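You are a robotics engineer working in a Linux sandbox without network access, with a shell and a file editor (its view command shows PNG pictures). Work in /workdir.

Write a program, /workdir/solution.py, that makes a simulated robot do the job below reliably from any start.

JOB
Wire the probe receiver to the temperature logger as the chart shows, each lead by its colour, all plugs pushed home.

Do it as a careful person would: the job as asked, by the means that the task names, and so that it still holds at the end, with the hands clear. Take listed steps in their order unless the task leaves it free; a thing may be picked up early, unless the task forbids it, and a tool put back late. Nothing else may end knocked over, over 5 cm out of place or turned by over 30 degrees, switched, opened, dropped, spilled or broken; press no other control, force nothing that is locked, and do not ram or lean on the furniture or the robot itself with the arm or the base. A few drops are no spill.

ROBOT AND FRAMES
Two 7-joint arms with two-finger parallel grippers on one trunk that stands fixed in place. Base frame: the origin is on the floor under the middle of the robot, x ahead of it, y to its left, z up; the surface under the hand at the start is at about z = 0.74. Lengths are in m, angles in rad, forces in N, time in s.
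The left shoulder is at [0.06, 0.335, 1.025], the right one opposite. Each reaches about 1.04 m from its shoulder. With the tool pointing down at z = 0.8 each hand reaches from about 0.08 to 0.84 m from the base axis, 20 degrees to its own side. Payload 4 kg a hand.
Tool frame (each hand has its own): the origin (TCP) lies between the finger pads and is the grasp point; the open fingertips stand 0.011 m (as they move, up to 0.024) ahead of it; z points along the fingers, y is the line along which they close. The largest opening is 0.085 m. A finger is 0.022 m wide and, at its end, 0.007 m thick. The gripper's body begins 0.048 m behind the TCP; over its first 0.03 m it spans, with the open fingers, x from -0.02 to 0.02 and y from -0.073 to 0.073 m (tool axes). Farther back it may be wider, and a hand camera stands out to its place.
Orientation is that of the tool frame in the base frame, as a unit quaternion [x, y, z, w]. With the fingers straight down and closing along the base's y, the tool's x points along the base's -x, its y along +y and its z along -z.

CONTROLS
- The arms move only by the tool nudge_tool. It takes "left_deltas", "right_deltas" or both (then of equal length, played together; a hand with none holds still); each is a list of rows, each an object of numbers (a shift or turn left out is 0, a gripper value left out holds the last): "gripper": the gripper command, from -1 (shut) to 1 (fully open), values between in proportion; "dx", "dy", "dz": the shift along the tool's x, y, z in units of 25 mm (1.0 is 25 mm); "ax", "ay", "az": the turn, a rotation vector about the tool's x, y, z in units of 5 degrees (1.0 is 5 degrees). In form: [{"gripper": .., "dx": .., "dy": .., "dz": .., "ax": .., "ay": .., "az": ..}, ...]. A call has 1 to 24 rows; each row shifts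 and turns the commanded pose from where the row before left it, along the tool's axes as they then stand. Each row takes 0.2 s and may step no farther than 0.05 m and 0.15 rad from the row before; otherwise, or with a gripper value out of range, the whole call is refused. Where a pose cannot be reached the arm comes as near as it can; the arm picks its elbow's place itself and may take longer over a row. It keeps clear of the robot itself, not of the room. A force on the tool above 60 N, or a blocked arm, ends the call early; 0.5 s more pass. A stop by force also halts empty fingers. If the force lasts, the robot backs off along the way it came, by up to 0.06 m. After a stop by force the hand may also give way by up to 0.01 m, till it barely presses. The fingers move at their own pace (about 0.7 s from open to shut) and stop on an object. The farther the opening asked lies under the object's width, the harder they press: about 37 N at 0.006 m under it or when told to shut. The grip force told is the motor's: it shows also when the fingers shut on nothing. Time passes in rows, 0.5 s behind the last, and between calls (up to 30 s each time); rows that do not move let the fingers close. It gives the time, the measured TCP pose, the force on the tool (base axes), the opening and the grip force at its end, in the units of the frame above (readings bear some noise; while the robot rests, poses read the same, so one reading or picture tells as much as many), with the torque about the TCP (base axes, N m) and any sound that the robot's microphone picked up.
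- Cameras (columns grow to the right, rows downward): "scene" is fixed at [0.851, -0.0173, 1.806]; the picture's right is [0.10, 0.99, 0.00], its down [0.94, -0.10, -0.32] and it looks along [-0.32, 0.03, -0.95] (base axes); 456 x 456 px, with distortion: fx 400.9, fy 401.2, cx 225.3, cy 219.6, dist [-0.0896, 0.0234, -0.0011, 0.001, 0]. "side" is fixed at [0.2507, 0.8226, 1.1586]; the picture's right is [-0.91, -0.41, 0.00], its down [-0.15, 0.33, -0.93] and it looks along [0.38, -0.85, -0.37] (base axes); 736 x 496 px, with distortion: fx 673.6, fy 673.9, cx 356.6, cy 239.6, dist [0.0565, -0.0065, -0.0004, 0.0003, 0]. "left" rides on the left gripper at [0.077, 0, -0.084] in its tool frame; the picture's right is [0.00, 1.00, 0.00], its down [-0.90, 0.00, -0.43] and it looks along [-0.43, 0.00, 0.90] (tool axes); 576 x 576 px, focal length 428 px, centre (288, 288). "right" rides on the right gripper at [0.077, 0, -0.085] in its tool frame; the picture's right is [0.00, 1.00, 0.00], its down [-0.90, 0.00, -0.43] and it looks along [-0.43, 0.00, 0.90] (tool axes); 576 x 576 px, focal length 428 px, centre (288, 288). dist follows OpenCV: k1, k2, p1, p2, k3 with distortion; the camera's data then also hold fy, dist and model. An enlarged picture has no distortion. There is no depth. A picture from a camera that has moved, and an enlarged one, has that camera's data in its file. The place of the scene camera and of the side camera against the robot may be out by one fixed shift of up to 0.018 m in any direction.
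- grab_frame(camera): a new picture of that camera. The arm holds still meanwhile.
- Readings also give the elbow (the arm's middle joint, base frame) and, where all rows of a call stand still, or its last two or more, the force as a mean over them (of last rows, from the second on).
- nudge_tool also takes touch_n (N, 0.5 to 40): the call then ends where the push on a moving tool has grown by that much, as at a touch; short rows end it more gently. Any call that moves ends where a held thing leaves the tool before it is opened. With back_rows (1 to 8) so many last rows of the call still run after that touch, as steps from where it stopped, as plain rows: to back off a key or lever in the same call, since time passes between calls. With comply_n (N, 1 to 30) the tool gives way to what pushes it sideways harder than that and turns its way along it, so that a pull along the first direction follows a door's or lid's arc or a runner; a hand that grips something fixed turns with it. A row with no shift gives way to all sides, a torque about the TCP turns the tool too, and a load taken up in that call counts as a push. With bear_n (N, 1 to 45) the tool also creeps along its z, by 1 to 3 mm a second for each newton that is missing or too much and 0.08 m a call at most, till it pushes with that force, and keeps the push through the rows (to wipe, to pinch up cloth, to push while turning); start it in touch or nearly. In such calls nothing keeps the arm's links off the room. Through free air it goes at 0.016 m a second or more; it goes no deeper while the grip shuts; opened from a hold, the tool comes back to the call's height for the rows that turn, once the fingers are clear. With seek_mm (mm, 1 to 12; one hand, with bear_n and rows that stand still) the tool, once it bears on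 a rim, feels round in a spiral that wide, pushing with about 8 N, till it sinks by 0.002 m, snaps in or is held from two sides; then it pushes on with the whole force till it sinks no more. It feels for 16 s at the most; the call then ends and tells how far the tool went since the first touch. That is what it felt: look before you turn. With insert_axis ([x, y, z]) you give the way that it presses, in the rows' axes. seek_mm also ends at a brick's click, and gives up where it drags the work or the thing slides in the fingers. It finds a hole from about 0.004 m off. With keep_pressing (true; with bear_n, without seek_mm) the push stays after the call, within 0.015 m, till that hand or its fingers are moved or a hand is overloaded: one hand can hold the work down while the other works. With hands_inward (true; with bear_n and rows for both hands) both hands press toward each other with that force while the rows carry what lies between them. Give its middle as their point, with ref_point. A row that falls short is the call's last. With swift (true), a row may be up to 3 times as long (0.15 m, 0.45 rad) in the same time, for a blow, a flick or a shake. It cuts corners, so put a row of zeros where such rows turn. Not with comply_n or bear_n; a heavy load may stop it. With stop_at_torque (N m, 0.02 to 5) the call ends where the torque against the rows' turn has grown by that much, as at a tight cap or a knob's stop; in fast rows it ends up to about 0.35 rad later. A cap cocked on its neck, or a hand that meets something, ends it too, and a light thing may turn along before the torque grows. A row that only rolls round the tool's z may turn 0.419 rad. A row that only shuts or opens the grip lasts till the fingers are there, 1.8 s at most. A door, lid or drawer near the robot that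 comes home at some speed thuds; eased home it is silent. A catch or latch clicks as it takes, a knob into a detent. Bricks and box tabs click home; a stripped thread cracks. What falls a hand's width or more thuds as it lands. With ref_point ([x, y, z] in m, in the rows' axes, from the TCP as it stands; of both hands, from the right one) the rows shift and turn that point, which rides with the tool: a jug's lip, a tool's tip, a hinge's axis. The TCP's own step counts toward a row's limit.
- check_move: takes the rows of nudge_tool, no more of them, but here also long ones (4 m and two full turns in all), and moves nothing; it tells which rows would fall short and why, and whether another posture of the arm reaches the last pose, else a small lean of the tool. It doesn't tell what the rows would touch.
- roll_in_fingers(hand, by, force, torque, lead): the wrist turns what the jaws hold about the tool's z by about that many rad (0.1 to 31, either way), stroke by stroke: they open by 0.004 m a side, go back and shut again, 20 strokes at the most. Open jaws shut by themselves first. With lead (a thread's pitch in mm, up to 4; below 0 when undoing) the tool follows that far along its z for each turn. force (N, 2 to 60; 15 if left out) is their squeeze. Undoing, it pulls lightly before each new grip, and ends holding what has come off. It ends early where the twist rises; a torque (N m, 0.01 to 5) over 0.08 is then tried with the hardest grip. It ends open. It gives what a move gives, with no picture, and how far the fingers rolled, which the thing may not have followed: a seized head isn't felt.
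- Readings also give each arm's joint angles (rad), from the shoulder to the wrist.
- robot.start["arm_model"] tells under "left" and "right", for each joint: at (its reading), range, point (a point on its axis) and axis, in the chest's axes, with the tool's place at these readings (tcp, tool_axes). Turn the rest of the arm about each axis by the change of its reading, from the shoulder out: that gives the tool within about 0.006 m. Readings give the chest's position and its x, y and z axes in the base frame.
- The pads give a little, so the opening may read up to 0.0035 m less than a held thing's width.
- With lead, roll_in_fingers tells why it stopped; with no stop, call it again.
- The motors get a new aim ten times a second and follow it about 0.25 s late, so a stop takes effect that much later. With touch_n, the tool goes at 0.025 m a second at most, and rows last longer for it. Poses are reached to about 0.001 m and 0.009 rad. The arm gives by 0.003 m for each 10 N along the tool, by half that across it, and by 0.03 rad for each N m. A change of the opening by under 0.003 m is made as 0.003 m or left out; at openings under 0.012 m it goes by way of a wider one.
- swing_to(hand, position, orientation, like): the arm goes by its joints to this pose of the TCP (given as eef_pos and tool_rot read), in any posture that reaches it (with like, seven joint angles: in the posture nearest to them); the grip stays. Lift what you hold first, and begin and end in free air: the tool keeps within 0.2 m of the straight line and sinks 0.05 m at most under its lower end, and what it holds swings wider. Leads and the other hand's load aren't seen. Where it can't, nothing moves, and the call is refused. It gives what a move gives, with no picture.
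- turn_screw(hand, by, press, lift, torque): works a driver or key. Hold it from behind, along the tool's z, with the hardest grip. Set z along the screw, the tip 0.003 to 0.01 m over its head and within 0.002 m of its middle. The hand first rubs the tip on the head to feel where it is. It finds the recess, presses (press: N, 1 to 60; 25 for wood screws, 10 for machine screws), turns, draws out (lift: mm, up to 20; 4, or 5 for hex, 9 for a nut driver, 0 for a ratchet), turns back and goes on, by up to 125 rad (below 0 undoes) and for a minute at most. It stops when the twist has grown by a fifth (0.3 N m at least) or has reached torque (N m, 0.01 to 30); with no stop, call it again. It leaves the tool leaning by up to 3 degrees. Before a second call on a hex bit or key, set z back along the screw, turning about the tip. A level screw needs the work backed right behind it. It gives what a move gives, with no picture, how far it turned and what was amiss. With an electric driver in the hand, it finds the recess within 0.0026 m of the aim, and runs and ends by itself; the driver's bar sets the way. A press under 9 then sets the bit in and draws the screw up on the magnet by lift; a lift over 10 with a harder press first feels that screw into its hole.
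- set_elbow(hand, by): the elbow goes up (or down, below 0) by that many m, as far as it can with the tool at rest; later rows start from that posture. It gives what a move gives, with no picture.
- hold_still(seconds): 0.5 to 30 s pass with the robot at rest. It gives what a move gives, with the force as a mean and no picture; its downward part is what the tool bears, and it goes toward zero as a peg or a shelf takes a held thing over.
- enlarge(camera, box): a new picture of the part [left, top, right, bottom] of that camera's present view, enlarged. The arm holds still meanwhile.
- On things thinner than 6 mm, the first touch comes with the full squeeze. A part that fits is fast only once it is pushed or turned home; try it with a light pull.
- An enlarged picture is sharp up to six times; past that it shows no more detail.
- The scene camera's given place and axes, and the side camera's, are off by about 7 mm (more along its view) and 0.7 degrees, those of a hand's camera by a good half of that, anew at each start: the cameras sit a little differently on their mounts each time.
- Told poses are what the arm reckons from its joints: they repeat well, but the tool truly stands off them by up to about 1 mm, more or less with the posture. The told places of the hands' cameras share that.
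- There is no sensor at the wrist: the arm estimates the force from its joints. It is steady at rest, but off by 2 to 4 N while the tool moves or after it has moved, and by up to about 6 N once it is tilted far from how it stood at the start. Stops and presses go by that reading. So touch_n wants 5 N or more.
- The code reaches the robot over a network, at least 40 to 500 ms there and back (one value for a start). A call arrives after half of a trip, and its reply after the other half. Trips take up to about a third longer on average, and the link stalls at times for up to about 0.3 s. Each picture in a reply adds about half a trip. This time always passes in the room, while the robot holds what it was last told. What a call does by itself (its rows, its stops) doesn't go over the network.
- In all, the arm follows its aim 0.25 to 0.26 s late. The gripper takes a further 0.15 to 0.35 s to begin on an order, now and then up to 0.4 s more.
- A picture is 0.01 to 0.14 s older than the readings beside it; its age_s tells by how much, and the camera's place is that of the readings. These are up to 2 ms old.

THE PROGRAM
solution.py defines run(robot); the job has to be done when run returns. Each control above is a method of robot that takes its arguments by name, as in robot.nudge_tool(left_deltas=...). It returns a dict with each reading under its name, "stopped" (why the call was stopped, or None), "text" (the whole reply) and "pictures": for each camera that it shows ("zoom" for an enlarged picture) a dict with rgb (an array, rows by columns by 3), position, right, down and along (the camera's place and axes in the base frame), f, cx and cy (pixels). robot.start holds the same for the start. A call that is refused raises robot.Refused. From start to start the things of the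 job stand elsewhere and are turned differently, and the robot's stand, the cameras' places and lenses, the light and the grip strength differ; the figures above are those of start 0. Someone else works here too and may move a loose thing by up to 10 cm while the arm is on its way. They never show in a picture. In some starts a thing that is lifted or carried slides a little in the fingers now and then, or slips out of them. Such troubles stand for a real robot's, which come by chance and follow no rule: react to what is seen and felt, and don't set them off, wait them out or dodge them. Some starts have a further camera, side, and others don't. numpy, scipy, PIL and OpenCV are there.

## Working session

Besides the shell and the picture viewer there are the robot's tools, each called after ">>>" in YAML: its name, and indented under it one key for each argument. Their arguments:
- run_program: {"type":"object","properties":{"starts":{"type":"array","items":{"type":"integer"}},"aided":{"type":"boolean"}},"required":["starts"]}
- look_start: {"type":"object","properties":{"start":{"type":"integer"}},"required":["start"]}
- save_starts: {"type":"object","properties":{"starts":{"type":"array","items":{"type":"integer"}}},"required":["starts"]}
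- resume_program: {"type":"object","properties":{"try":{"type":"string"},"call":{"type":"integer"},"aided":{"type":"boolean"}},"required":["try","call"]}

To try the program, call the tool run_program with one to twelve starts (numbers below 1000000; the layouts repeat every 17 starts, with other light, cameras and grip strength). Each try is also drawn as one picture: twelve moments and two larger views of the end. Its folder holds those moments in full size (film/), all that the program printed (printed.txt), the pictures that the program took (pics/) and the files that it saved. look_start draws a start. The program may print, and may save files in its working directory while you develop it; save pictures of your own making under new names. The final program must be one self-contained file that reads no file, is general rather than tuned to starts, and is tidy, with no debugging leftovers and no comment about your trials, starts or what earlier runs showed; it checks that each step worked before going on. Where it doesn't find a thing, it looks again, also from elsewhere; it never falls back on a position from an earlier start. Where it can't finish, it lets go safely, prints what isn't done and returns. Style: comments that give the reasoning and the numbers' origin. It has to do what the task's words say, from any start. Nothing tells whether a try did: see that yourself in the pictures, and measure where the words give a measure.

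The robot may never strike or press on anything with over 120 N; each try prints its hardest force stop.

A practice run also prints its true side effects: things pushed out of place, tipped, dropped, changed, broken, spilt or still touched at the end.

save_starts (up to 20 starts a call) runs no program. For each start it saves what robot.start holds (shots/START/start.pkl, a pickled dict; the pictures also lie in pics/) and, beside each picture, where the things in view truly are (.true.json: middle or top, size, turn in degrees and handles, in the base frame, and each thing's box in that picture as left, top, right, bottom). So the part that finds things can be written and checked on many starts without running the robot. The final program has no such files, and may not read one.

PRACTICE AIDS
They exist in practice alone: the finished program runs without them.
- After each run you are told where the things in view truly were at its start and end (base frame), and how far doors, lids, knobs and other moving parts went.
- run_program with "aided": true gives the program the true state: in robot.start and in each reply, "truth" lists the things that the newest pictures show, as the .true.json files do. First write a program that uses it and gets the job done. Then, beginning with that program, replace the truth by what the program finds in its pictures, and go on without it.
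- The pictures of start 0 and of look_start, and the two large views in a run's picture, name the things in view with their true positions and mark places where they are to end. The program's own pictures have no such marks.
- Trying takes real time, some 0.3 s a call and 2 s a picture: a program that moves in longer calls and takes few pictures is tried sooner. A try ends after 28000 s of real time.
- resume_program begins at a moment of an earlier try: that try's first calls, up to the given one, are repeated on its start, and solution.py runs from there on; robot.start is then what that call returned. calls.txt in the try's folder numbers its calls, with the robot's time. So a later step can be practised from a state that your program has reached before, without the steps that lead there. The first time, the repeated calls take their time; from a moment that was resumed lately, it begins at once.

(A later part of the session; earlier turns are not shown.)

```bash
cd /workdir && sed -n 900,1350p final.py
```

```text
    @property
    def middle(self):
        return sum(row.centre for row in self.rows.values()) / 2

    def socket(self, colour, box):
        return self.rows[box].sockets[self.wiring[colour][box]]

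    def clearance(self, place):
        return min(row.clearance(place, box) for box, row in self.rows.items())

    def locate(self, views, box):
        """(row, match, how far its sockets have moved at most)."""
        row, match = track_box(views, self.rows[box], box, self.prints[box])
        return row, match, np.linalg.norm(row.sockets - self.rows[box].sockets, axis=1).max()

    def unmoved(self, views):
        """Even a faint match tells that much, for a chance one would not fall on the very place."""
        return all(self.locate(views, box)[2] < SHIFT for box in self.rows)

    def follow(self, view, least):
        """Takes over moves from that `least` on, as a view from above shows them; a chance match stays near 0.2."""
        for box in self.rows:
            row, match, moved = self.locate([view], box)
            if moved >= least and match > 0.33:
                self.rows[box] = row

    def free_station(self):
        """Table before the boxes where a lead may hang: near the robot's middle, so that both arms reach it."""
        def cramped(place):
            # A hand beside the hanging plug needs 0.05 m, and the lead swings by a further 0.04 m.
            room = self.clearance(place)
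            return 20 * max(0.05 - room, 0) + 1.5 * max(0.09 - room, 0) + abs(place[1] - 0.02) - 0.1 * place[0]

        # Nearer than 0.41 m, the wrist of a leaning hand meets the robot's trunk.
        places = [np.array([x, y, TABLE_Z]) for x in np.arange(0.41, 0.5, 0.01) for y in np.arange(-0.26, 0.31, 0.02)]
        return min(places, key=cramped)

    def room(self, pose):
        """The least gap between the hand and the boxes, the plugs that may stand in them, and the chart."""
        gaps = []
        for point in pose[0] + HULL @ pose[1].T:
            height = point[2] - TABLE_Z
            for box, row in self.rows.items():
                gaps.append(max(row.clearance(point, box), height - BOX_HEIGHT))
                gaps.append(max(row.nearest(point)[1] - 0.012, height - BOX_HEIGHT - 0.044))
            # The chart is 0.42 m wide, stands 0.125 m behind the receiver's sockets and leans back by 30 degrees.
            x, y, _ = point - self.rows["receiver"].centre
            gaps.append(max(abs(y) - 0.22, 0.87 * (0.125 - x) + 0.5 * height))
        return min(gaps)

    def way_out(self, plug):
        """The level shift across a lead that frees its cord where it may lie caught under the edge of a box.

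        Pulled along that edge or upward, the cord would drag the box with it.
        """
        # The cord runs 0.26 m back from the plug and wanders up to 0.05 m aside.
        if min(self.clearance(plug.centre - back * plug.axis) for back in np.arange(0, 0.27, 0.02)) > 0.05:
            return np.zeros(3)
        # A step toward the cord makes it an arc round the catch, so that the cord is not drawn taut.
        across = unit(np.cross(UP, plug.axis))
        return 0.065 * np.sign(across @ (plug.centre - self.middle)) * across + 0.02 * np.cross(UP, across)

    def berth(self, pose):
        """The level shift, never toward the chart, that takes a pose clear of the wired leads' loops."""
        sockets = [self.socket(colour, box) for colour in self.wired for box in self.rows]
        gaps = [(point - socket) * [1, 1, 0] for point in pose[0] + HULL @ pose[1].T for socket in sockets]
        x, y, _ = gap = min(gaps, key=np.linalg.norm, default=np.ones(3))
        # A cord of 0.26 m between sockets 0.095 m apart can flop 0.11 m aside.
        return unit([min(x, 0), y, 0]) * np.clip(0.11 - np.linalg.norm(gap), 0, 0.08)


# ---------------------------------------------------------------- moving

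def yaw_of(axes):
    """The tool's heading, counted so that a turn never crosses the stop of the wrist's last joint."""
    return wrap(azimuth(axes[:, 1]) + 90, 60)


def shifted(pose, by):
    return pose[0] + by, pose[1]


def backed(pose, by):
    return shifted(pose, -by * pose[1][:, 2])


def split_turn(a, b):
    """The turn from one pose to another, as a turn about the vertical and a rest about the tool's axes."""
    swivel = np.radians(yaw_of(b[1]) - yaw_of(a[1])) * UP
    return swivel, rotvec(a[1].T @ turn(-swivel) @ b[1])


def row_between(a, b):
    """The row of nudge_tool from one pose to another, in its units of 25 mm and 5 degrees."""
    shift = a[1].T @ (b[0] - a[0]) / 0.025
    spin = np.degrees(rotvec(a[1].T @ b[1])) / 5
    return dict(zip(("dx", "dy", "dz", "ax", "ay", "az"), map(float, np.r_[shift, spin])))


def grip_command(opening):
    return float(np.clip(2 * opening / WIDE_OPEN - 1, -1, 1))


class Arms:
    """The two arms: turns lists of poses into rows, and keeps the latest readings."""

    def __init__(self, robot):
        self.robot = robot
        self.reading = robot.start
        self.cameras = {}

    def pose(self, hand):
        return (np.array(self.reading[hand + "_eef_pos"], float),
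                Rotation.from_quat(self.reading[hand + "_tool_rot"]).as_matrix())

    def width(self, hand):
        return self.reading[hand + "_grip_width"]

    def force(self, hand):
        return np.array(self.reading[hand + "_wrist_force"], float)

    def look(self, hand, at=None, radius=0.04):
        """A picture from a hand's camera; with `at`, an enlarged one of a ball round that place."""
        if at is None:
            reply = self.robot.grab_frame(camera=hand)
            return View(reply["pictures"][hand], self.cameras[hand])
        position, axes = self.pose(hand)
        x, y, z = CAMERA_AXES.T @ (axes.T @ (at - position) - CAMERA_AT)
        # Enlarging gains detail up to six times.
        half = int(np.clip(FOCAL * radius / z, PICTURE / 12, PICTURE / 2))
        middle = np.clip(PICTURE / 2 + FOCAL * np.array([x, y]) / z, half, PICTURE - half).astype(int)
        reply = self.robot.enlarge(camera=hand, box=[*map(int, middle - half), *map(int, middle + half)])
        return View(reply["pictures"]["zoom"], self.cameras[hand])

    def swing(self, hand, pose, like):
        """Goes to a pose by the joints, ending in the posture nearest to `like`; if that is refused, by rows."""
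        position, quaternion = pose[0].tolist(), Rotation.from_matrix(pose[1]).as_quat().tolist()
        try:
            self.reading = self.robot.swing_to(hand=hand, position=position, orientation=quaternion, like=like)
        except self.robot.Refused:
            self.move({hand: [pose]})

    def nudge(self, rows, **options):
        self.reading = self.robot.nudge_tool(**{hand + "_deltas": some for hand, some in rows.items()}, **options)

    def miss(self, hand, goal):
        """How far a hand is from a pose; a turn counts as it moves a point 0.1 m away."""
        position, axes = self.pose(hand)
        return np.linalg.norm(position - goal[0]) + 0.1 * np.linalg.norm(rotvec(axes.T @ goal[1]))

    def tracks(self, paths, step):
        """Divides {hand: [pose, ...]} into rows, leg by leg; `step` is a row's length, or one for each leg."""
        tracks = {hand: [self.pose(hand)] for hand in paths}
        poses = list(zip(*paths.values()))
        for ends, length in zip(poses, np.broadcast_to(step, len(poses))):
            legs = [(track, track[-1], end, *split_turn(track[-1], end)) for track, end in zip(tracks.values(), ends)]
            # A row may turn 0.15 rad; 0.12 leaves room for the first one, which begins at the measured pose.
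            count = max(max(np.linalg.norm(b[0] - a[0]) / length, np.linalg.norm(a[1].T @ swivel + rest) / 0.12)
                        for _, a, b, swivel, rest in legs)
            for share in np.linspace(0, 1, max(1, int(np.ceil(count))) + 1)[1:]:
                for track, a, b, swivel, rest in legs:
                    track.append((a[0] + share * (b[0] - a[0]), turn(share * swivel) @ a[1] @ turn(share * rest)))
        return {hand: track[1:] for hand, track in tracks.items()}

    def rows(self, tracks):
        """The rows of one call: from where the hands are, along the first 24 poses of their tracks."""
        return {hand + "_deltas": [row_between(a, b) for a, b in zip([self.pose(hand)] + track, track[:24])]
                for hand, track in tracks.items()}

    def can_move(self, paths):
        reply = self.robot.check_move(**self.rows(self.tracks(paths, 0.04)))
        return "short by" not in reply["text"]

    def move(self, paths, step=0.04, opening=None, **options):
        """Plays the hands' paths together; tells whether they got to the end."""
        tracks = self.tracks(paths, step)
        while all(tracks.values()):
            rows = self.rows(tracks)
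            if opening is not None:
                for some in rows.values():
                    some[0]["gripper"] = grip_command(opening)
            self.reading = self.robot.nudge_tool(**rows, **options)
            short = "out of reach" in self.reading["text"]
            astray = short and any(self.miss(hand, track[:24][-1]) > 0.05 for hand, track in tracks.items())
            if self.reading["stopped"] or astray:
                return False
            tracks = {hand: track[24:] for hand, track in tracks.items()}
            # A hand that fell a little short rejoins its track in steps that a row allows.
            if short and all(tracks.values()):
                way_back = self.tracks({hand: track[:1] for hand, track in tracks.items()}, 0.02)
                tracks = {hand: way_back[hand] + track[1:] for hand, track in tracks.items()}
        return not short

    def grip(self, hands, opening):
        """A row that only moves the fingers lasts until they are there."""
        self.nudge({hand: [{"gripper": grip_command(opening)}] for hand in hands})


# ---------------------------------------------------------------- the job

# The left hand serves the receiver from its left end, as the chart stands behind it, and the right hand the logger
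# from the front. Headings are in degrees: at the sockets from the box's own, at the station from the robot's.
BOX = {"left": "receiver", "right": "logger"}
SOCKET_HEADING = {"left": 90, "right": 180}
STATION_HEADING = {"left": 78, "right": 184}
# The headings between which a hand can hold a hanging lead without meeting the other arm, and its lean there.
HOLDING = {"left": (-100, 10, -10), "right": (110, 210, 0)}
# With its rolling joints at zero an arm can turn the hand equally far either way.
POSTURE = [0, 0.44, 0, 1.24, 0, 1.07, 0]
EMPTY = 0.009  # fingers closer than this hold no plug, which is 0.014 m wide
LOOPS_Z = TABLE_Z + 0.2  # the wired leads arch up to about 0.18 m over the table
Grasp = namedtuple("Grasp", "doubt hand plug crosswise covered_by")


class Trouble(Exception):
    """A step did not work out."""


class Caught(Exception):
    """A hand cannot move any more without dragging the boxes along."""


def rest_pose(hand):
    """Clear of everything, with the camera on the hand's own half of the table."""
    return eye_pose(np.array([0.68, 0.31 * SIDE[hand], TABLE_Z]), 0, -22, 0.45)


class Job:
    def __init__(self, robot):
        self.robot, self.arms = robot, Arms(robot)
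        self.bench = None
        self.station = None  # the place on the table over which leads are handed over
        self.colour = None  # of the lead in hand
        self.tried = []  # where picks of this lead began
        self.takers = []  # the hands that have tried to take its hanging plug
        self.held = {}  # {hand: its plug, in the tool's frame}
        self.snapped = set()  # the hands whose plugs were heard to snap in
        self.offsets = {hand: [np.zeros(3)] for hand in HANDS}  # where pins went in, from where the sockets were seen

    def go(self, paths, slack=0.002, **options):
        """Moves, and raises Trouble unless the hands end within `slack` of their goals with their plugs."""
        arrived = self.arms.move(paths, **options)
        if any(self.arms.width(hand) < EMPTY for hand in self.held):
            raise Trouble("a plug left the fingers")
        if self.arms.reading["stopped"]:
            raise Trouble("a move was stopped")
        if not arrived and any(self.arms.miss(hand, path[-1]) > slack for hand, path in paths.items()):
            raise Trouble("a pose is out of reach")

    def park(self, hands):
        self.go({hand: [rest_pose(hand)] for hand in hands}, slack=np.inf, opening=WIDE_OPEN)
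        # Rows let the elbow drift, which would in the end run a joint into its stop.
        for hand in hands:
            if abs(np.subtract(self.arms.reading[hand + "_joint angles"], POSTURE)).max() > 0.3:
                self.arms.swing(hand, rest_pose(hand), POSTURE)

    # ---- looking over the bench

    def survey(self, shift):
        """Measures both rows of sockets and the cameras' mounts, and reads the chart; `shift` varies the views."""
        arms, z, rings = self.arms, TABLE_Z + BOX_HEIGHT, []

        def sight(hand, pose):
            self.go({hand: [within_reach(hand, pose)]}, slack=0.1)
            view = arms.look(hand)
            rings.extend(find_rings(view, middle[:2] - (0.18, 0.3), middle[:2] + (0.18, 0.3), z))
            return view

        for hand in HANDS:
            arms.swing(hand, rest_pose(hand), POSTURE)
            arms.cameras[hand] = Camera(self.robot.grab_frame(camera=hand)["pictures"][hand])
        # The first pictures say roughly where to look; failing that, it is the middle of the arms' reach.
        first = [View(self.robot.start["pictures"][hand], arms.cameras[hand]) for hand in HANDS]
        seen = [ring for view in first for ring in find_rings(view, (0.4, -0.35), (0.85, 0.35), z)]
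        places = [ring.place for ring in seen if ring.box == "logger"]
        middle = (np.median(places, 0) + [0.02, 0, 0] if len(places) > 3 else np.array([0.6, 0, z])) + shift
        tops = [sight("left", eye_pose(middle, 0, -10, 0.33 + np.linalg.norm(shift)))]
        rows = {box: whole_row([ring for ring in rings if ring.box == box]) for box in BOX.values()}
        if None in rows.values():
            raise Trouble("a row of sockets is not wholly in view")
        # Views at different headings and leans tell a mounting error from the boxes' place.
        middle = (rows["logger"].centre + rows["receiver"].centre) / 2
        tops.append(sight("left", eye_pose(middle, 90, 0, 0.30)))
        sight("left", eye_pose(middle, 90, LEAN, 0.24))
        self.park(["left"])
        tops.append(sight("right", eye_pose(middle, 20, -20, 0.32)))
        tops.append(sight("right", eye_pose(middle, 100, -8, 0.30)))
        sight("right", eye_pose(middle, 180, 0, 0.30))
        # Two views of the chart, so that the fingers hide no line in both.
        charts = [sight("right", (middle + [-0.09, y, 0.18] + shift / 2, tool_axes(180, LEAN + 3))) for y in (0, -0.07)]
        sight("right", eye_pose(middle, 180, LEAN, 0.24))
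        self.turn_back(middle)
        rows = adjust(rings, rows, list(arms.cameras.values()))
        if not sightings_agree(rings, rows):
            raise Trouble("a box was moved between the views")
        for view in tops + charts:
            view.correct()
        lines = [line for view in charts for line in chart_lines(view, rows["receiver"])]
        wiring = read_chart(lines, {box: [socket_labels(view, rows[box], box) for view in tops] for box in rows})
        if wiring is None:
            raise Trouble("the chart cannot be read")
        prints = {box: np.median([top_print(view, rows[box], box) for view in tops], 0) for box in rows}
        self.bench = Bench(rows, prints, wiring)

    def turn_back(self, middle):
        """Takes the right hand halfway between its rest and its views from the front, where it has room to turn."""
        self.go({"right": [within_reach("right", eye_pose(middle - [0.05, 0.15, 0], 100, 0, 0.36))]}, slack=0.1)

    def look_at_boxes(self, least=SHIFT):
        """Finds the boxes anew with the left hand's camera; with a lead in the hands, the right one keeps near."""
        look = within_reach("left", eye_pose(self.bench.middle, 90, 5, 0.4))
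        paths = {"left": [look]}
        if self.held:
            paths["right"] = [(look[0] + [-0.17, -0.12, -0.02], tool_axes(175, LEAN))]
        self.go(paths, slack=0.05, step=0.025)
        self.bench.follow(self.arms.look("left"), least)

    def overview(self):
        """Parks the hands and gives their pictures, after making sure where the boxes stand."""
        self.park(HANDS)
        views = [self.arms.look(hand) for hand in HANDS]
        if not self.bench.unmoved(views):
            self.look_at_boxes()
            self.park(["left"])
        return views

    # ---- picking a lead up

    def grasps(self, view, low, high):
        """The ways to pick up a plug that lies in a rectangle of the table, each with what speaks against it."""
        bench = self.bench
        for plug in lying_plugs(view, self.colour, low, high):
            if plug.score < SEEN or bench.clearance(plug.centre) < 0.005:
                continue
            failures = sum(np.linalg.norm(plug.centre - place) < 0.015 for place in self.tried)
            covered_by = lying_across(view, plug, self.colour, set(bench.wiring) - {self.colour, *bench.wired})
            for crosswise in (False, True):
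                pose = pick_pose(plug, crosswise)
                hand = min(HANDS, key=lambda hand: np.linalg.norm(reach(hand, pose)))
                arm, room = reach(hand, pose), bench.room(pose)
                # The wrist cannot bend far enough to come from behind a plug that points at its shoulder.
                if room > 0 and 0.3 < np.linalg.norm(arm) < 0.72 and (crosswise or unit(arm) @ plug.axis > -0.2):
                    # A crosswise hold costs a second hand-over; 0.01 m of room or a score of 0.75 counts as much.
                    doubt = 0.3 * crosswise + 30 * max(0.02 - room, 0) + 2 * max(0.9 - plug.score, 0)
                    doubt += 0.25 * failures + 2.5 * np.linalg.norm(bench.berth(pose)) + bool(covered_by)
                    yield Grasp(doubt, hand, plug, crosswise, covered_by)

    def find(self):
        """The best grasp on the lead; while there is only a doubtful one, the table's edges are searched too."""
        left, right = self.overview()
        self.station = self.bench.free_station()
        grasps = [*self.grasps(left, (0.3, 0), (1.05, 0.65)), *self.grasps(right, (0.3, -0.65), (1.05, 0))]
        for x, y in (0.42, 0.1), (0.42, -0.1), (0.85, 0.38), (0.85, -0.38), (0.45, 0.38), (0.45, -0.38):
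            if any(grasp.doubt < 0.7 for grasp in grasps):
                break
            hand = "left" if y > 0 else "right"
            self.go({hand: [eye_pose(np.array([x, y, TABLE_Z]), 0, -25 if x > 0.6 else -10, 0.4)]}, slack=0.1)
            grasps += self.grasps(self.arms.look(hand), (x - 0.25, y - 0.27), (x + 0.25, y + 0.27))
            self.park([hand])
        if not grasps:
            raise Trouble("no plug of the lead is to be seen")
        return min(grasps, key=lambda grasp: grasp.doubt)

    def pick(self):
        """Picks the lead up. If it can only be had by a plug under another lead, that one is first laid aside."""
        grasp = self.find()
        if grasp.covered_by and not self.tried:
            own, self.colour = self.colour, grasp.covered_by
            self.attempt(lambda: self.lift(self.find()))
            self.let_go()
            self.colour = own
            grasp = self.find()
        self.lift(grasp)

    def sight_lying(self, hand, guess):
        """Measures a plug from close by. In the clear it scores over 0.8; else a finger may have to make way."""
        fits = []
        for opening in (None, WIDE_OPEN, 0.012):
            if opening:
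                self.arms.grip([hand], opening)
            fits.append(fit_lying(self.arms.look(hand, guess.centre), guess, self.colour, spread=(-0.004, 0, 0.004)))
            if fits[-1].score > 0.8:
                break
        if opening:
            self.arms.grip([hand], 0.04)
        plug = max(fits, key=lambda plug: plug.score)
        if plug.score < SEEN:
            raise Trouble("the plug is no longer there")
        return plug

    def lift(self, grasp):
        arms, (_, hand, plug, crosswise, _) = self.arms, grasp
        self.tried.append(plug.centre)
        # Near wired leads the hand comes down wide of them and slides in low, so that no finger enters a loop.
        wide = self.bench.berth(pick_pose(plug, crosswise))
        above = shifted(backed(pick_pose(plug, crosswise), 0.05), 0.04 * UP + wide)
        self.go({hand: [shifted(above, 0.12 * UP), above]}, slack=0.02, opening=0.04)
        plug = self.sight_lying(hand, plug)
        pose = pick_pose(plug, crosswise)
        # 5 mm of play a side covers the plug's place and still keeps neighbouring cords out of the jaws.
        self.go({hand: [shifted(pose, 0.025 * UP + wide), shifted(pose, 0.02 * UP)]}, step=0.015, opening=0.024)
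        self.go({hand: [pose]}, step=0.004, touch_n=10)
        arms.grip([hand], 0)
        if abs(arms.width(hand) - 2 * BODY[0]) > 0.0015:
            raise Trouble("the fingers missed the plug")
        self.held[hand] = plug.into(arms.pose(hand))
        free = shifted(pose, self.bench.way_out(plug))
        if self.bench.room(free) < 0.005:
            free = pose
        # From 0.016 m up the fingers pass over other plugs.
        path = [shifted(pose, 0.016 * UP), shifted(free, 0.03 * UP), shifted(free, 0.05 * UP + self.bench.berth(free))]
        self.go({hand: path}, slack=0.02, step=0.012)
        if crosswise:
            return
        self.measure_held(hand)
        # Hanging from this hold kinks the cord by some 45 degrees at the plug, which is then hard to take anew.
        if not fit_for_socket(self.held[hand]) and len(self.tried) < 3:
            self.go({hand: [path[1], shifted(free, 0.016 * UP)]}, slack=0.02, step=0.012)
            del self.held[hand]
            arms.grip([hand], 0.024)
            self.go({hand: path[1:]}, slack=0.02, step=0.012)
            raise Trouble("the plug has slid in the fingers")

    def measure_held(self, hand):
        pose = self.arms.pose(hand)
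        view = self.arms.look(hand, self.held[hand].out_of(pose).centre, 0.036)
        self.held[hand] = fit_held(view, pose, self.held[hand], self.colour)

    # ---- handing the other plug over

    def hang_over(self, hand, place, axes):
        """Hangs the lead with its free pin 0.03 m over that place; gives the pose in which the pin would touch."""
        held, (position, now) = self.held[hand], self.arms.pose(hand)
        touching, upright = hanging_pose(held, axes, place), tool_axes(yaw_of(now))
        high = touching[0][2] + 0.09  # the free pin then clears the plugs that stand in the boxes
        # The hand is set upright before it turns: leaning outward, its wrist would be out of reach.
        if position[2] > LOOPS_Z:
            self.go({hand: [(np.r_[touching[0][:2], min(position[2], high)], upright)]}, slack=0.05, step=0.02)
        elif np.linalg.norm((position - place)[:2]) < 0.12:
            self.go({hand: [(touching[0] - 0.06 * UP, upright)]}, slack=0.02, step=0.02)
        else:
            # It is lifted over its own middle, so that it drags nothing along, and carried round the boxes.
            # Far out, the hand has to tilt for the arm to reach that height.
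            x, y, _ = position - 0.17 * held.out_of((position, now)).axis
            x, y = np.clip(x, 0.52, 0.8), SIDE[hand] * max(SIDE[hand] * y, 0.2)
            tilt = turn([0, -2.7 * max(x - 0.58, 0), 0])
            top = within_reach(hand, (np.array([x, y, high]), tilt @ upright))
            self.go({hand: [shifted(top, -0.15 * UP), top]}, slack=0.02, step=0.025)
            corner = np.array([place[0] + 0.04, SIDE[hand] * max(0.22, SIDE[hand] * place[1]), high])
            self.go({hand: [(corner, axes), shifted(touching, 0.09 * UP)]}, slack=0.02, step=0.02)
        self.go({hand: [shifted(touching, 0.03 * UP)]}, slack=0.01, step=0.02)
```

```bash
cd /workdir && sed -n 1350,1810p final.py
```

```text
        self.go({hand: [shifted(touching, 0.03 * UP)]}, slack=0.01, step=0.02)
        return touching

    def holding_axes(self, hand, turned):
        """The holder's axes at a hand-over. A twisted cord curls round the fingers once it is plugged in."""
        if abs(lean_of(self.held[hand])) > 70:
            # A crosswise hold is given up before that, so only room for the other hand counts.
            return tool_axes(40 * SIDE[hand] * np.sign(self.held[hand].axis[0]) + turned)
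        # Bending a straight cord into an arch mirrors the heading of its one end in the arch's plane.
        plane = azimuth(self.socket("left") - self.socket("right"))
        yaw = STATION_HEADING[OTHER[hand]] + 2 * plane - sum(self.socket_heading(each) for each in HANDS)
        low, high, lean = HOLDING[hand]
        middle = (low + high) / 2
        yaw = np.clip(wrap(yaw - 10, middle), low, high)
        # A turn that would leave the range is made twice the other way.
        return tool_axes(np.clip(yaw + turned * (1 if low <= yaw + turned <= high else -2), low, high), lean)

    def way_in(self, hand):
        """From a hand's own side to the station, passing wide of a lead that hangs there."""
        gate = self.station + 0.16 * heading(90 if hand == "left" else 228) + 0.16 * UP
        return [(self.station + [0.03, 0.22 * SIDE[hand], 0.2], tool_axes(STATION_HEADING[hand] - 30, 10)),
                (gate, tool_axes(STATION_HEADING[hand], 15))]

    def sight_hanging(self, hand, touching):
        """Stills the lead that the other hand holds, and measures its free plug from two sides."""
        arms, expected = self.arms, self.station + 0.055 * UP
        look = eye_pose(expected, STATION_HEADING[hand] + 17, 30, 0.24)
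        self.go({hand: self.way_in(hand) + [look]}, slack=0.05, opening=WIDE_OPEN)
        # The table stops the swinging, and a lift of under 0.01 m a second does not set it off again.
        lift = [shifted(touching, rise * UP) for rise in (-0.03, -0.02, 0.01, 0.028)]
        self.go({OTHER[hand]: lift}, step=(0.02, 0.005, 0.0015, 0.003))
        guess = find_hanging(arms.look(hand, expected, 0.085), self.colour, expected)
        if guess is None or guess.score < SEEN:
            raise Trouble("the hanging plug is not to be seen")
        first = arms.look(hand, guess.centre)
        self.go({hand: [eye_pose(guess.centre, STATION_HEADING[hand] - 17, 32, 0.23)]}, slack=0.05)
        plug = fit_hanging([first, arms.look(hand, guess.centre)], guess, self.colour)
        # A kinked cord may tilt it; past 60 degrees it more likely lies on something.
        if plug.score < SEEN or -plug.axis[2] < np.cos(np.radians(60)):
            raise Trouble("the plug does not hang free")
        return plug

    def take_hanging(self, hand):
        """Takes the free plug in the hold that it needs for a socket."""
        arms, holder = self.arms, OTHER[hand]
        # At each new try the lead is turned, so that a kinked end shows another side.
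        turned = (0, 45, -45)[self.takers.count(hand) % 3]
        self.takers.append(hand)
        plug = self.sight_hanging(hand, self.hang_over(holder, self.station, self.holding_axes(holder, turned)))

        def askew(yaw):
            # The pads turn the square plug flat, which twists the cord, and so does a change of heading.
            return abs(wrap(4 * (azimuth(plug.axes[:, 0]) - yaw))) / 4 + 0.4 * abs(yaw - STATION_HEADING[hand])

        for yaw in sorted(STATION_HEADING[hand] + np.arange(-24, 25, 6), key=askew):
            # The hand keeps nearer its usual lean than a tilted plug would have it: upright it would meet the cord.
            toward = np.degrees(np.arcsin(plug.axis @ heading(yaw)))
            pose = hold_pose(plug, heading(yaw), LEAN + np.clip(toward - 8, 0, 10) + np.clip(toward + 20, -8, 0))
            path = [shifted(pose, 0.05 * heading(yaw) + 0.02 * UP), shifted(pose, 0.03 * heading(yaw)), pose]
            room = min((pose[0] + HULL @ pose[1].T)[:, 2].min() - TABLE_Z, *map(self.bench.room, path))
            if room > 0.008 and arms.can_move({hand: path}):
                break
        else:
            raise Trouble("the hanging plug is out of reach")
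        self.go({hand: path[:2]}, opening=0.04)
        self.go({hand: [pose]}, step=0.01)
        arms.grip([hand], 0)
        # Caught by its corners the plug reads up to 0.02 m, until it turns flat.
        if not 0.011 < arms.width(hand) < 0.02:
            raise Trouble("the fingers missed the plug")
        held = plug.into(arms.pose(hand))
        self.held[hand] = Plug.along(held.centre * [1, 0, 1], held.axis * [1, 0, 1], np.array([0, 1.0, 0]))
        self.measure_held(hand)

    def put_down(self, hand):
        """Lets go of one plug just above the table, while the other hand keeps its end with little slack."""
        arms, keeper = self.arms, OTHER[hand]
        pose, out = arms.pose(hand), np.array([0, SIDE[hand], 0])
        # A plug that hangs at the cord's full length is low already.
        if pose[0][2] > arms.pose(keeper)[0][2] - 0.15:
            low = over_table((self.station + 0.13 * out, pose[1]), 0.02)
            above = np.r_[low[0][:2], min(pose[0][2], low[0][2] + 0.19)], low[1]
            aside = self.station - 0.06 * out + 0.1 * UP, tool_axes(STATION_HEADING[keeper], LEAN)
            first = arms.pose(keeper)[0] + 0.025 * UP, aside[1]
            paths = {hand: [shifted(pose, 0.03 * out), above, low], keeper: [first, aside, aside]}
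            self.go(paths, slack=0.02, step=0.025)
        del self.held[hand]
        self.withdraw(hand)

    def lay_down(self, hand):
        """Lays the lead out across the station, the free plug first, and lets go of it."""
        out = np.array([0, SIDE[hand], 0])
        axes = laying_axes(self.held[hand], azimuth(-out))
        self.hang_over(hand, self.station + 0.15 * out, axes)
        end = over_table((self.station - 0.15 * out, axes), 0.005)
        path = [shifted(end, 0.14 * out + 0.2 * UP), shifted(end, 0.04 * out + 0.04 * UP), end]
        self.go({hand: path}, slack=0.02, step=(0.02, 0.02, 0.01))
        # Held by this plug the lead could not be handed over, so the next pick is to prefer the other.
        self.tried.append(self.held.pop(hand).out_of(end).centre)
        self.arms.grip([hand], 0.03)
        self.go({hand: [shifted(end, 0.05 * UP), shifted(end, 0.22 * UP + 0.15 * out)]}, slack=0.05, step=0.025)

    # ---- plugging in

    def socket(self, hand):
        return self.bench.socket(self.colour, BOX[hand])

    def socket_heading(self, hand):
        """Square to the box, or turned toward the shoulder if the arm is too short to hover 0.185 m over it so."""
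        for yaw in self.bench.rows[BOX[hand]].yaw + SOCKET_HEADING[hand] + np.arange(0, 36, 5):
            hovering = self.socket(hand) + 0.185 * UP + 0.012 * heading(yaw), tool_axes(yaw, LEAN)
            if np.linalg.norm(reach(hand, hovering)) < 0.72:
                break
        return yaw

    def socket_pose(self, hand, height):
        """The pin upright, that high over its socket. Earlier pins tell by how much this hand's aim is off."""
        axes = tool_axes(self.socket_heading(hand), lean_of(self.held[hand]))
        return self.socket(hand) + np.median(self.offsets[hand], 0) + height * UP - axes @ self.held[hand].tip, axes

    def pin(self, hand):
        """Where the pin's tip is, from the middle of its socket."""
        return self.held[hand].out_of(self.arms.pose(hand)).tip - self.socket(hand)

    def carry_to_front(self):
        """Both plugs side by side over the station, above the height of the loops."""
        self.go({"right": [(self.station + [0.01, -0.05, 0.215], tool_axes(175, LEAN))],
                 "left": [(self.station + [0.085, 0.09, 0.215], tool_axes(STATION_HEADING["left"], LEAN))]},
                slack=0.02, step=0.02)

    def lanes(self):
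        """The way to the sockets in three stages: before the logger, at its socket, and at both sockets."""
        logger = self.bench.rows["logger"]
        # At 0.03 m the pins clear the bodies of other plugs, and the fingers pass under the loops.
        ends = {hand: self.socket_pose(hand, 0.03) for hand in HANDS}
        # The right one starts 0.1 m before its socket, or as far as the folding of its elbow allows.
        fronts = [length * heading(self.socket_heading("right")) for length in np.linspace(0.1, 0, 6)]
        within = (front for front in fronts if np.linalg.norm(reach("right", shifted(ends["right"], front))) > 0.26)
        front = next(within, fronts[-1])
        gate = shifted(ends["right"], front)
        # The left plug keeps above the loops and within 0.2 m of the right one, which leaves the cord its bends.
        span, over = self.socket("left") - self.socket("right"), 0.11 * UP
        escort = shifted(ends["left"], front - span + 0.11 * logger.ahead + 0.06 * logger.left + over)
        sides = [length * heading(self.socket_heading("left")) for length in np.linspace(0.07, 0, 8)]
        side = next((side for side in sides if np.linalg.norm(span + side + over) < 0.2), sides[-1])
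        return ({"left": [escort], "right": [shifted(gate, 0.1 * UP)]},
                {"left": [escort, shifted(ends["left"], side + over)], "right": [gate, ends["right"]]},
                {"left": [shifted(ends["left"], side), ends["left"]], "right": [ends["right"]] * 2})

    def sight_socket(self, hand):
        """Corrects a row by the ring that the hand is bound for; tells whether the ring is there."""
        rows, box, socket = self.bench.rows, BOX[hand], self.socket(hand)
        rings = find_rings(self.arms.look(hand, socket, 0.05), socket[:2] - 0.03, socket[:2] + 0.03, socket[2])
        for ring in rings:
            if ring.box == box and np.linalg.norm(ring.place - socket) < 0.007:
                rows[box] = Row(*rows[box].centre + ring.place - socket, rows[box].yaw)
                return True
        return False

    def skim_in(self, wary):
        """Brings the plugs over their sockets; if `wary`, it gives up where a socket is not seen in its place.

        They come in low and level and push loops aside: fingers that come from above get inside a loop, and
        drag the box along as they leave.
        """
        for stage, hand in enumerate(("right", "left")):
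            self.go(self.lanes()[stage], slack=0.004, step=0.018)
            if not self.sight_socket(hand) and wary:
                return False
        self.go(self.lanes()[2], step=0.018)
        for hand in HANDS:
            self.sight_socket(hand)
        return True

    def rise(self):
        """Takes both pins straight up to 0.14 m over the boxes, slowly at first as they may be in their holes."""
        paths = {hand: [shifted(self.arms.pose(hand), up * UP) for up in (0.02, 0.14 - self.pin(hand)[2])]
                 for hand in HANDS}
        self.go(paths, slack=0.02, step=(0.006, 0.025))

    def press(self, hand, force, aside=(0, 0, 0), rows=5, **options):
        """Shifts `aside`, then bears straight down with that force, which stays on; notes if the plug snaps in."""
        pose = self.arms.pose(hand)
        self.arms.nudge({hand: [row_between(pose, shifted(pose, aside))] + [{}] * (rows - 1)}, bear_n=force,
                        insert_axis=[float(v) for v in pose[1].T @ -UP], **options)
        if "snap" in self.arms.reading["text"]:
            self.snapped.add(hand)

    def enter(self, hand):
        """Sets the pin into its hole as far as a light push takes it; after a miss it feels for the hole."""
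        for options in ({}, {"seek_mm": 5}, {"seek_mm": 5}):
            self.go({hand: [self.socket_pose(hand, 0.008), self.socket_pose(hand, 0.002)]}, step=(0.008, 0.003))
            # 9 N is clear of the force reading's error and too little to turn the plug in the fingers.
            self.press(hand, 9, rows=8, **options)
            # On the ring the pin seems to sink by 2 mm at most, as the pads give; at 0.019 m the fingers meet the box.
            if self.pin(hand)[2] < -0.022:
                raise Trouble("the box is not where it was seen")
            if self.pin(hand)[2] < -0.003:
                self.offsets[hand].append(np.clip(self.pin(hand), -0.003, 0.003) * [1, 1, 0])
                return
            self.press(hand, 1)
            self.go({hand: [shifted(self.arms.pose(hand), 0.015 * UP)]}, step=0.005)
            self.measure_held(hand)
            if not fit_for_socket(self.held[hand]):
                break
        raise Trouble("a pin did not find its hole")

    def set_in(self):
        """Sets both pins into their holes before either is pushed home: that cannot be undone on a loose box."""
        self.snapped.clear()
        self.carry_to_front()
        if not self.skim_in(wary=True):
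            self.rise()
            self.look_at_boxes()
            self.skim_in(wary=False)
        for hand in HANDS:
            self.measure_held(hand)
        if not all(map(fit_for_socket, self.held.values())):
            raise Trouble("a plug has slid in the fingers")
        for hand in HANDS:
            self.enter(hand)

    def push_home(self, hand):
        """Raises the push in steps up to the 45 N that a plug may take, until it is home or slides in the fingers."""
        arms, given = self.arms, np.zeros(3)
        for force in (13, 18, 23, 28, 33, 39, 45):
            # The snap comes 3 mm short of the bottom, so one more step follows it, and a firm one.
            last = hand in self.snapped and force > 20
            # A leaning hand is thrust sideways by its own push; giving way keeps the box from sliding.
            aside = 0.0005 * arms.force(hand) * [1, 1, 0]
            self.press(hand, force, aside)
            # A stop sets the aim back to where the hand is, so nothing is left to take back.
            given = np.zeros(3) if arms.reading["stopped"] else given + aside
            # The pin is 0.014 m long; what seems to go beyond that is sliding.
            if last or self.pin(hand)[2] < -0.017:
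                break
        # The arm has given by 0.15 mm a newton at least. A light push stays, so that the plug is never pulled.
        arms.move({hand: [shifted(arms.pose(hand), 0.00015 * max(arms.force(hand)[2] - 4, 0) * UP - given)]})
        self.press(hand, 4)

    def release(self, hand):
        """Lets go of a standing plug; opened by 0.026 m, the fingers still pass between the neighbouring ones."""
        self.held.pop(hand, None)
        self.arms.grip([hand], 0.026)
        self.go({hand: [backed(self.arms.pose(hand), 0.04)]}, slack=0.02, step=0.012)

    def confirm_home(self, hand):
        """Looks at a released plug; while it stands proud, it is gripped afresh and pushed again."""
        arms, socket = self.arms, self.socket(hand)
        # The gap is seen to about 1 mm; a plug that has been pushed again gets the benefit of the doubt.
        for again, allowed in enumerate((0.0013, 0.002, HOME_GAP)):
            plug, gap = fit_seated(arms.look(hand, socket + BODY[2] * UP), socket, BOX[hand], self.colour)
            if plug.score < SEEN:
                # Where cords hide the plug, its snap has to tell; before that it stands 3 mm proud.
                # A grip by feel may push the box about, so it is tried only once.
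                gap = 0 if again or hand in self.snapped else 0.003
                plug = Plug.along(socket + (BODY[2] + gap) * UP, -UP, heading(0))
            if gap < allowed:
                return
            if gap > HOME_GAP:
                # Any snap that was heard was the other plug's.
                self.snapped.discard(hand)
            self.go({hand: [hold_pose(plug, heading(yaw_of(arms.pose(hand)[1])))]}, step=0.008)
            arms.grip([hand], 0)
            if arms.width(hand) > EMPTY:
                self.held[hand] = plug.into(arms.pose(hand))
                self.push_home(hand)
            self.release(hand)

    def seat(self, hand):
        self.push_home(hand)
        self.release(hand)
        self.attempt(self.confirm_home, hand)

    def leave(self, hand, **options):
        """Takes an empty hand out the way it came; tells whether it got away, and if not returns to where it was."""
        # The new loop leans on the left hand, which therefore first steps aside.
        begin, aside = self.arms.pose(hand), (hand == "left") * 0.03 * self.bench.rows["receiver"].ahead
        clear, out = shifted(backed(begin, 0.015), aside + 0.01 * UP), heading(yaw_of(begin[1]))
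        self.arms.move({hand: [clear, shifted(clear, 0.06 * out + 0.02 * UP)]}, step=0.012, **options)
        held_back = self.arms.reading["stopped"]
        self.go({hand: [begin if held_back else shifted(clear, 0.07 * out + 0.1 * UP)]}, slack=0.03, step=0.02)
        return not held_back

    def lift_loop(self):
        """Draws the new loop off the left hand by its logger end; tells whether that hand then got away."""
        hovering, front = self.socket_pose("right", 0.03), 0.05 * heading(self.socket_heading("right"))
        # Lifted, the cord passes over the knuckle; drawn 0.04 m to the right of the other plug, it comes out from
        # under the block on the gripper's back. The plugs stay under 0.2 m apart, so it is not taut.
        left, lifted = self.bench.rows["logger"].left, shifted(hovering, 0.06 * UP)
        aside = max((self.socket("right") - self.socket("left")) @ left + 0.04, 0.02)
        path = [hovering, shifted(lifted, front / 2 - 0.02 * left), shifted(lifted, front - aside * left)]
        self.go({"right": path}, slack=0.04, step=(0.006, 0.012, 0.012))
        free = self.leave("left", touch_n=10)
        self.go({"right": [shifted(hovering, front), hovering]}, slack=0.004, step=0.012)
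        self.sight_socket("right")
        self.measure_held("right")
        self.enter("right")
        return free

    def seat_plugs(self):
        """Pushes both plugs home, the left one first, and takes the hands away.

        The loop may have fallen behind a knuckle of the left hand. So that hand leaves while the other plug can
        still be lifted, and stops at a pull of 6 N: clear of the force reading's error, too little to drag a box.
        """
        self.bench.wired.append(self.colour)
        self.seat("left")
        free = self.leave("left", touch_n=6) or self.lift_loop()
        self.seat("right")
        self.leave("right")
        if not free:
            raise Caught(f"the {self.colour} lead is caught on the left hand")
        # Each hand is back on its own side before it turns, or the wrists would meet.
        self.go({"left": [(np.array([0.6, 0.25, 1.02]), tool_axes(70, 10))],
                 "right": [(np.array([0.48, -0.22, 1.02]), tool_axes(120, 10))]}, slack=0.05)

    # ---- when something goes wrong

    def attempt(self, step, *arguments):
        """Tells whether a step worked."""
        try:
            step(*arguments)
            return True
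        except (Trouble, self.robot.Refused):
            return False

    def withdraw(self, hand):
        """Opens an empty hand and takes it to its own side: round a hanging lead if there is one, else upward."""
        arms = self.arms
        arms.grip([hand], 0.035)
        pose, (side, gate) = backed(arms.pose(hand), 0.04), self.way_in(hand)
        under_other = arms.pose(OTHER[hand])[0][2] > pose[0][2] + 0.1
        if self.held and under_other and np.linalg.norm((pose[0] - self.station)[:2]) < 0.15:
            path = [pose, shifted(pose, 0.04 * heading(yaw_of(pose[1]))), gate, side]
        else:
            up = shifted(pose, max(LOOPS_Z + 0.04 - pose[0][2], 0) * UP)
            path = [pose, shifted(up, [0, 0.05 * SIDE[hand], 0]), (np.r_[side[0][:2], up[0][2]], side[1])]
        self.go({hand: path}, slack=np.inf, step=0.025)

    def regroup(self, at_boxes=False):
        """Notes what is still held, takes empty hands out of the way and a held lead clear of the boxes."""
        arms = self.arms
        if self.held:
            arms.grip(self.held, 0)
            self.held = {hand: plug for hand, plug in self.held.items() if arms.width(hand) > EMPTY}
        for hand in HANDS:
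            if hand not in self.held and arms.miss(hand, rest_pose(hand)) > 0.02:
                self.withdraw(hand)
                self.park([hand])
        if at_boxes and len(self.held) == 2:
            self.rise()
            self.carry_to_front()
        elif at_boxes and self.held:
            # Straight up by the lead's length, which draws its loose end out from between the loops.
            (hand,) = self.held
            position, axes = arms.pose(hand)
            self.go({hand: [within_reach(hand, (np.r_[position[:2], LOOPS_Z + 0.3], axes))]}, slack=0.1, step=0.015)

    def let_go(self):
        """Leaves the lead on the table and the hands empty."""
        if len(self.held) == 2:
            self.attempt(self.put_down, "left")
            self.attempt(self.regroup)
        if len(self.held) == 1:
            self.attempt(self.lay_down, *self.held)
        self.held = {}
        self.attempt(self.regroup)

    # ---- the whole

    def next_step(self, failures):
        """(step, argument...) for the lead as it is now held; after three failures, a step back for a fresh hold."""
        stuck = failures >= 3
        if not self.held:
            return (self.pick,)
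        if len(self.held) == 1:
            (holder,) = self.held
            return (self.lay_down, holder) if stuck else (self.take_hanging, OTHER[holder])
        poor = [hand for hand in self.held if stuck or not fit_for_socket(self.held[hand])]
        return (self.put_down, poor[0]) if poor else (self.set_in,)

    def wire(self, colour):
        """Tells whether the lead got plugged in. That takes three steps at best; 20 allow for fresh beginnings."""
        self.colour, self.tried, self.takers = colour, [], []
        failures = 0
        for _ in range(20):
            step = self.next_step(failures)
            at_boxes, hands = step == (self.set_in,), len(self.held)
            if self.attempt(*step):
                failures = 0
                if at_boxes:
                    if not self.attempt(self.seat_plugs):
                        self.held = {}
                        self.attempt(self.regroup)
                    return True
                continue
            if not self.attempt(self.regroup, at_boxes):
                self.attempt(self.regroup, at_boxes)
            # After a slip, the step that follows is a new one and has not failed yet.
            failures = failures + 1 if len(self.held) == hands else 0
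            if failures > 4:
                break
        self.let_go()
        return False

    def wire_all(self):
        """From right to left along the receiver, so that the left hand always leans over empty sockets."""
        bench, failures = self.bench, 0
        # For that reason a lead that would not go gets its second turn at once. After two such leads something
        # is amiss that further handling would only make worse.
        for colour in sorted(bench.wiring, key=lambda colour: -bench.wiring[colour]["receiver"]):
            if failures < 2 and not (self.wire(colour) or self.wire(colour)):
                failures += 1

    def inspect(self, missing):
        """Strikes each (colour, box) that is seen home off the list; a plug that loops hide shows in another view."""
        # Seen at a slant, a box that has crept by 3 mm would make its plugs seem to stand as much proud.
        self.park(HANDS)
        self.look_at_boxes(least=0)
        self.park(["left"])
        middle = self.bench.middle
        self.turn_back(middle)
        for y, yaw in ((-0.06, 180), (0.06, 180), (0, 150), (0, 200)):
            self.go({"right": [within_reach("right", eye_pose(middle + [0, y, 0], yaw, 20, 0.32))]}, slack=0.1)
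            view = self.arms.look("right")
            for colour, box in list(missing):
                plug, gap = fit_seated(view, self.bench.socket(colour, box), box, colour)
                if plug.score > CLEARLY_SEEN and gap < HOME_GAP:
                    missing.remove((colour, box))
            if not missing:
                break
        self.turn_back(middle)

    def run(self):
        shifts = np.array([[0, 0, 0], [-1, 1, 0], [1, -1, 0], [-1, -1, 0], [1.5, 1.5, 0]]) * 0.04
        for shift in shifts:
            if self.attempt(self.survey, shift):
                break
            self.attempt(self.park, HANDS)
        if self.bench is None:
            print("Not done: no lead is wired, as the sockets or the chart could not be made out.")
            return
        try:
            self.wire_all()
        except Caught as caught:
            print(f"Not done: {caught}, and only these are plugged in: {', '.join(self.bench.wired)}.")
            return
        missing = [(colour, box) for colour in self.bench.wiring for box in BOX.values()]
        self.attempt(self.inspect, missing)
        self.attempt(self.park, HANDS)
        for colour, box in missing:
            print(f"Not done: the {colour} plug is not seen home in the {box}.")
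        if not missing:
            print("All leads are wired as the chart shows.")


def run(robot):
    Job(robot).run()
```

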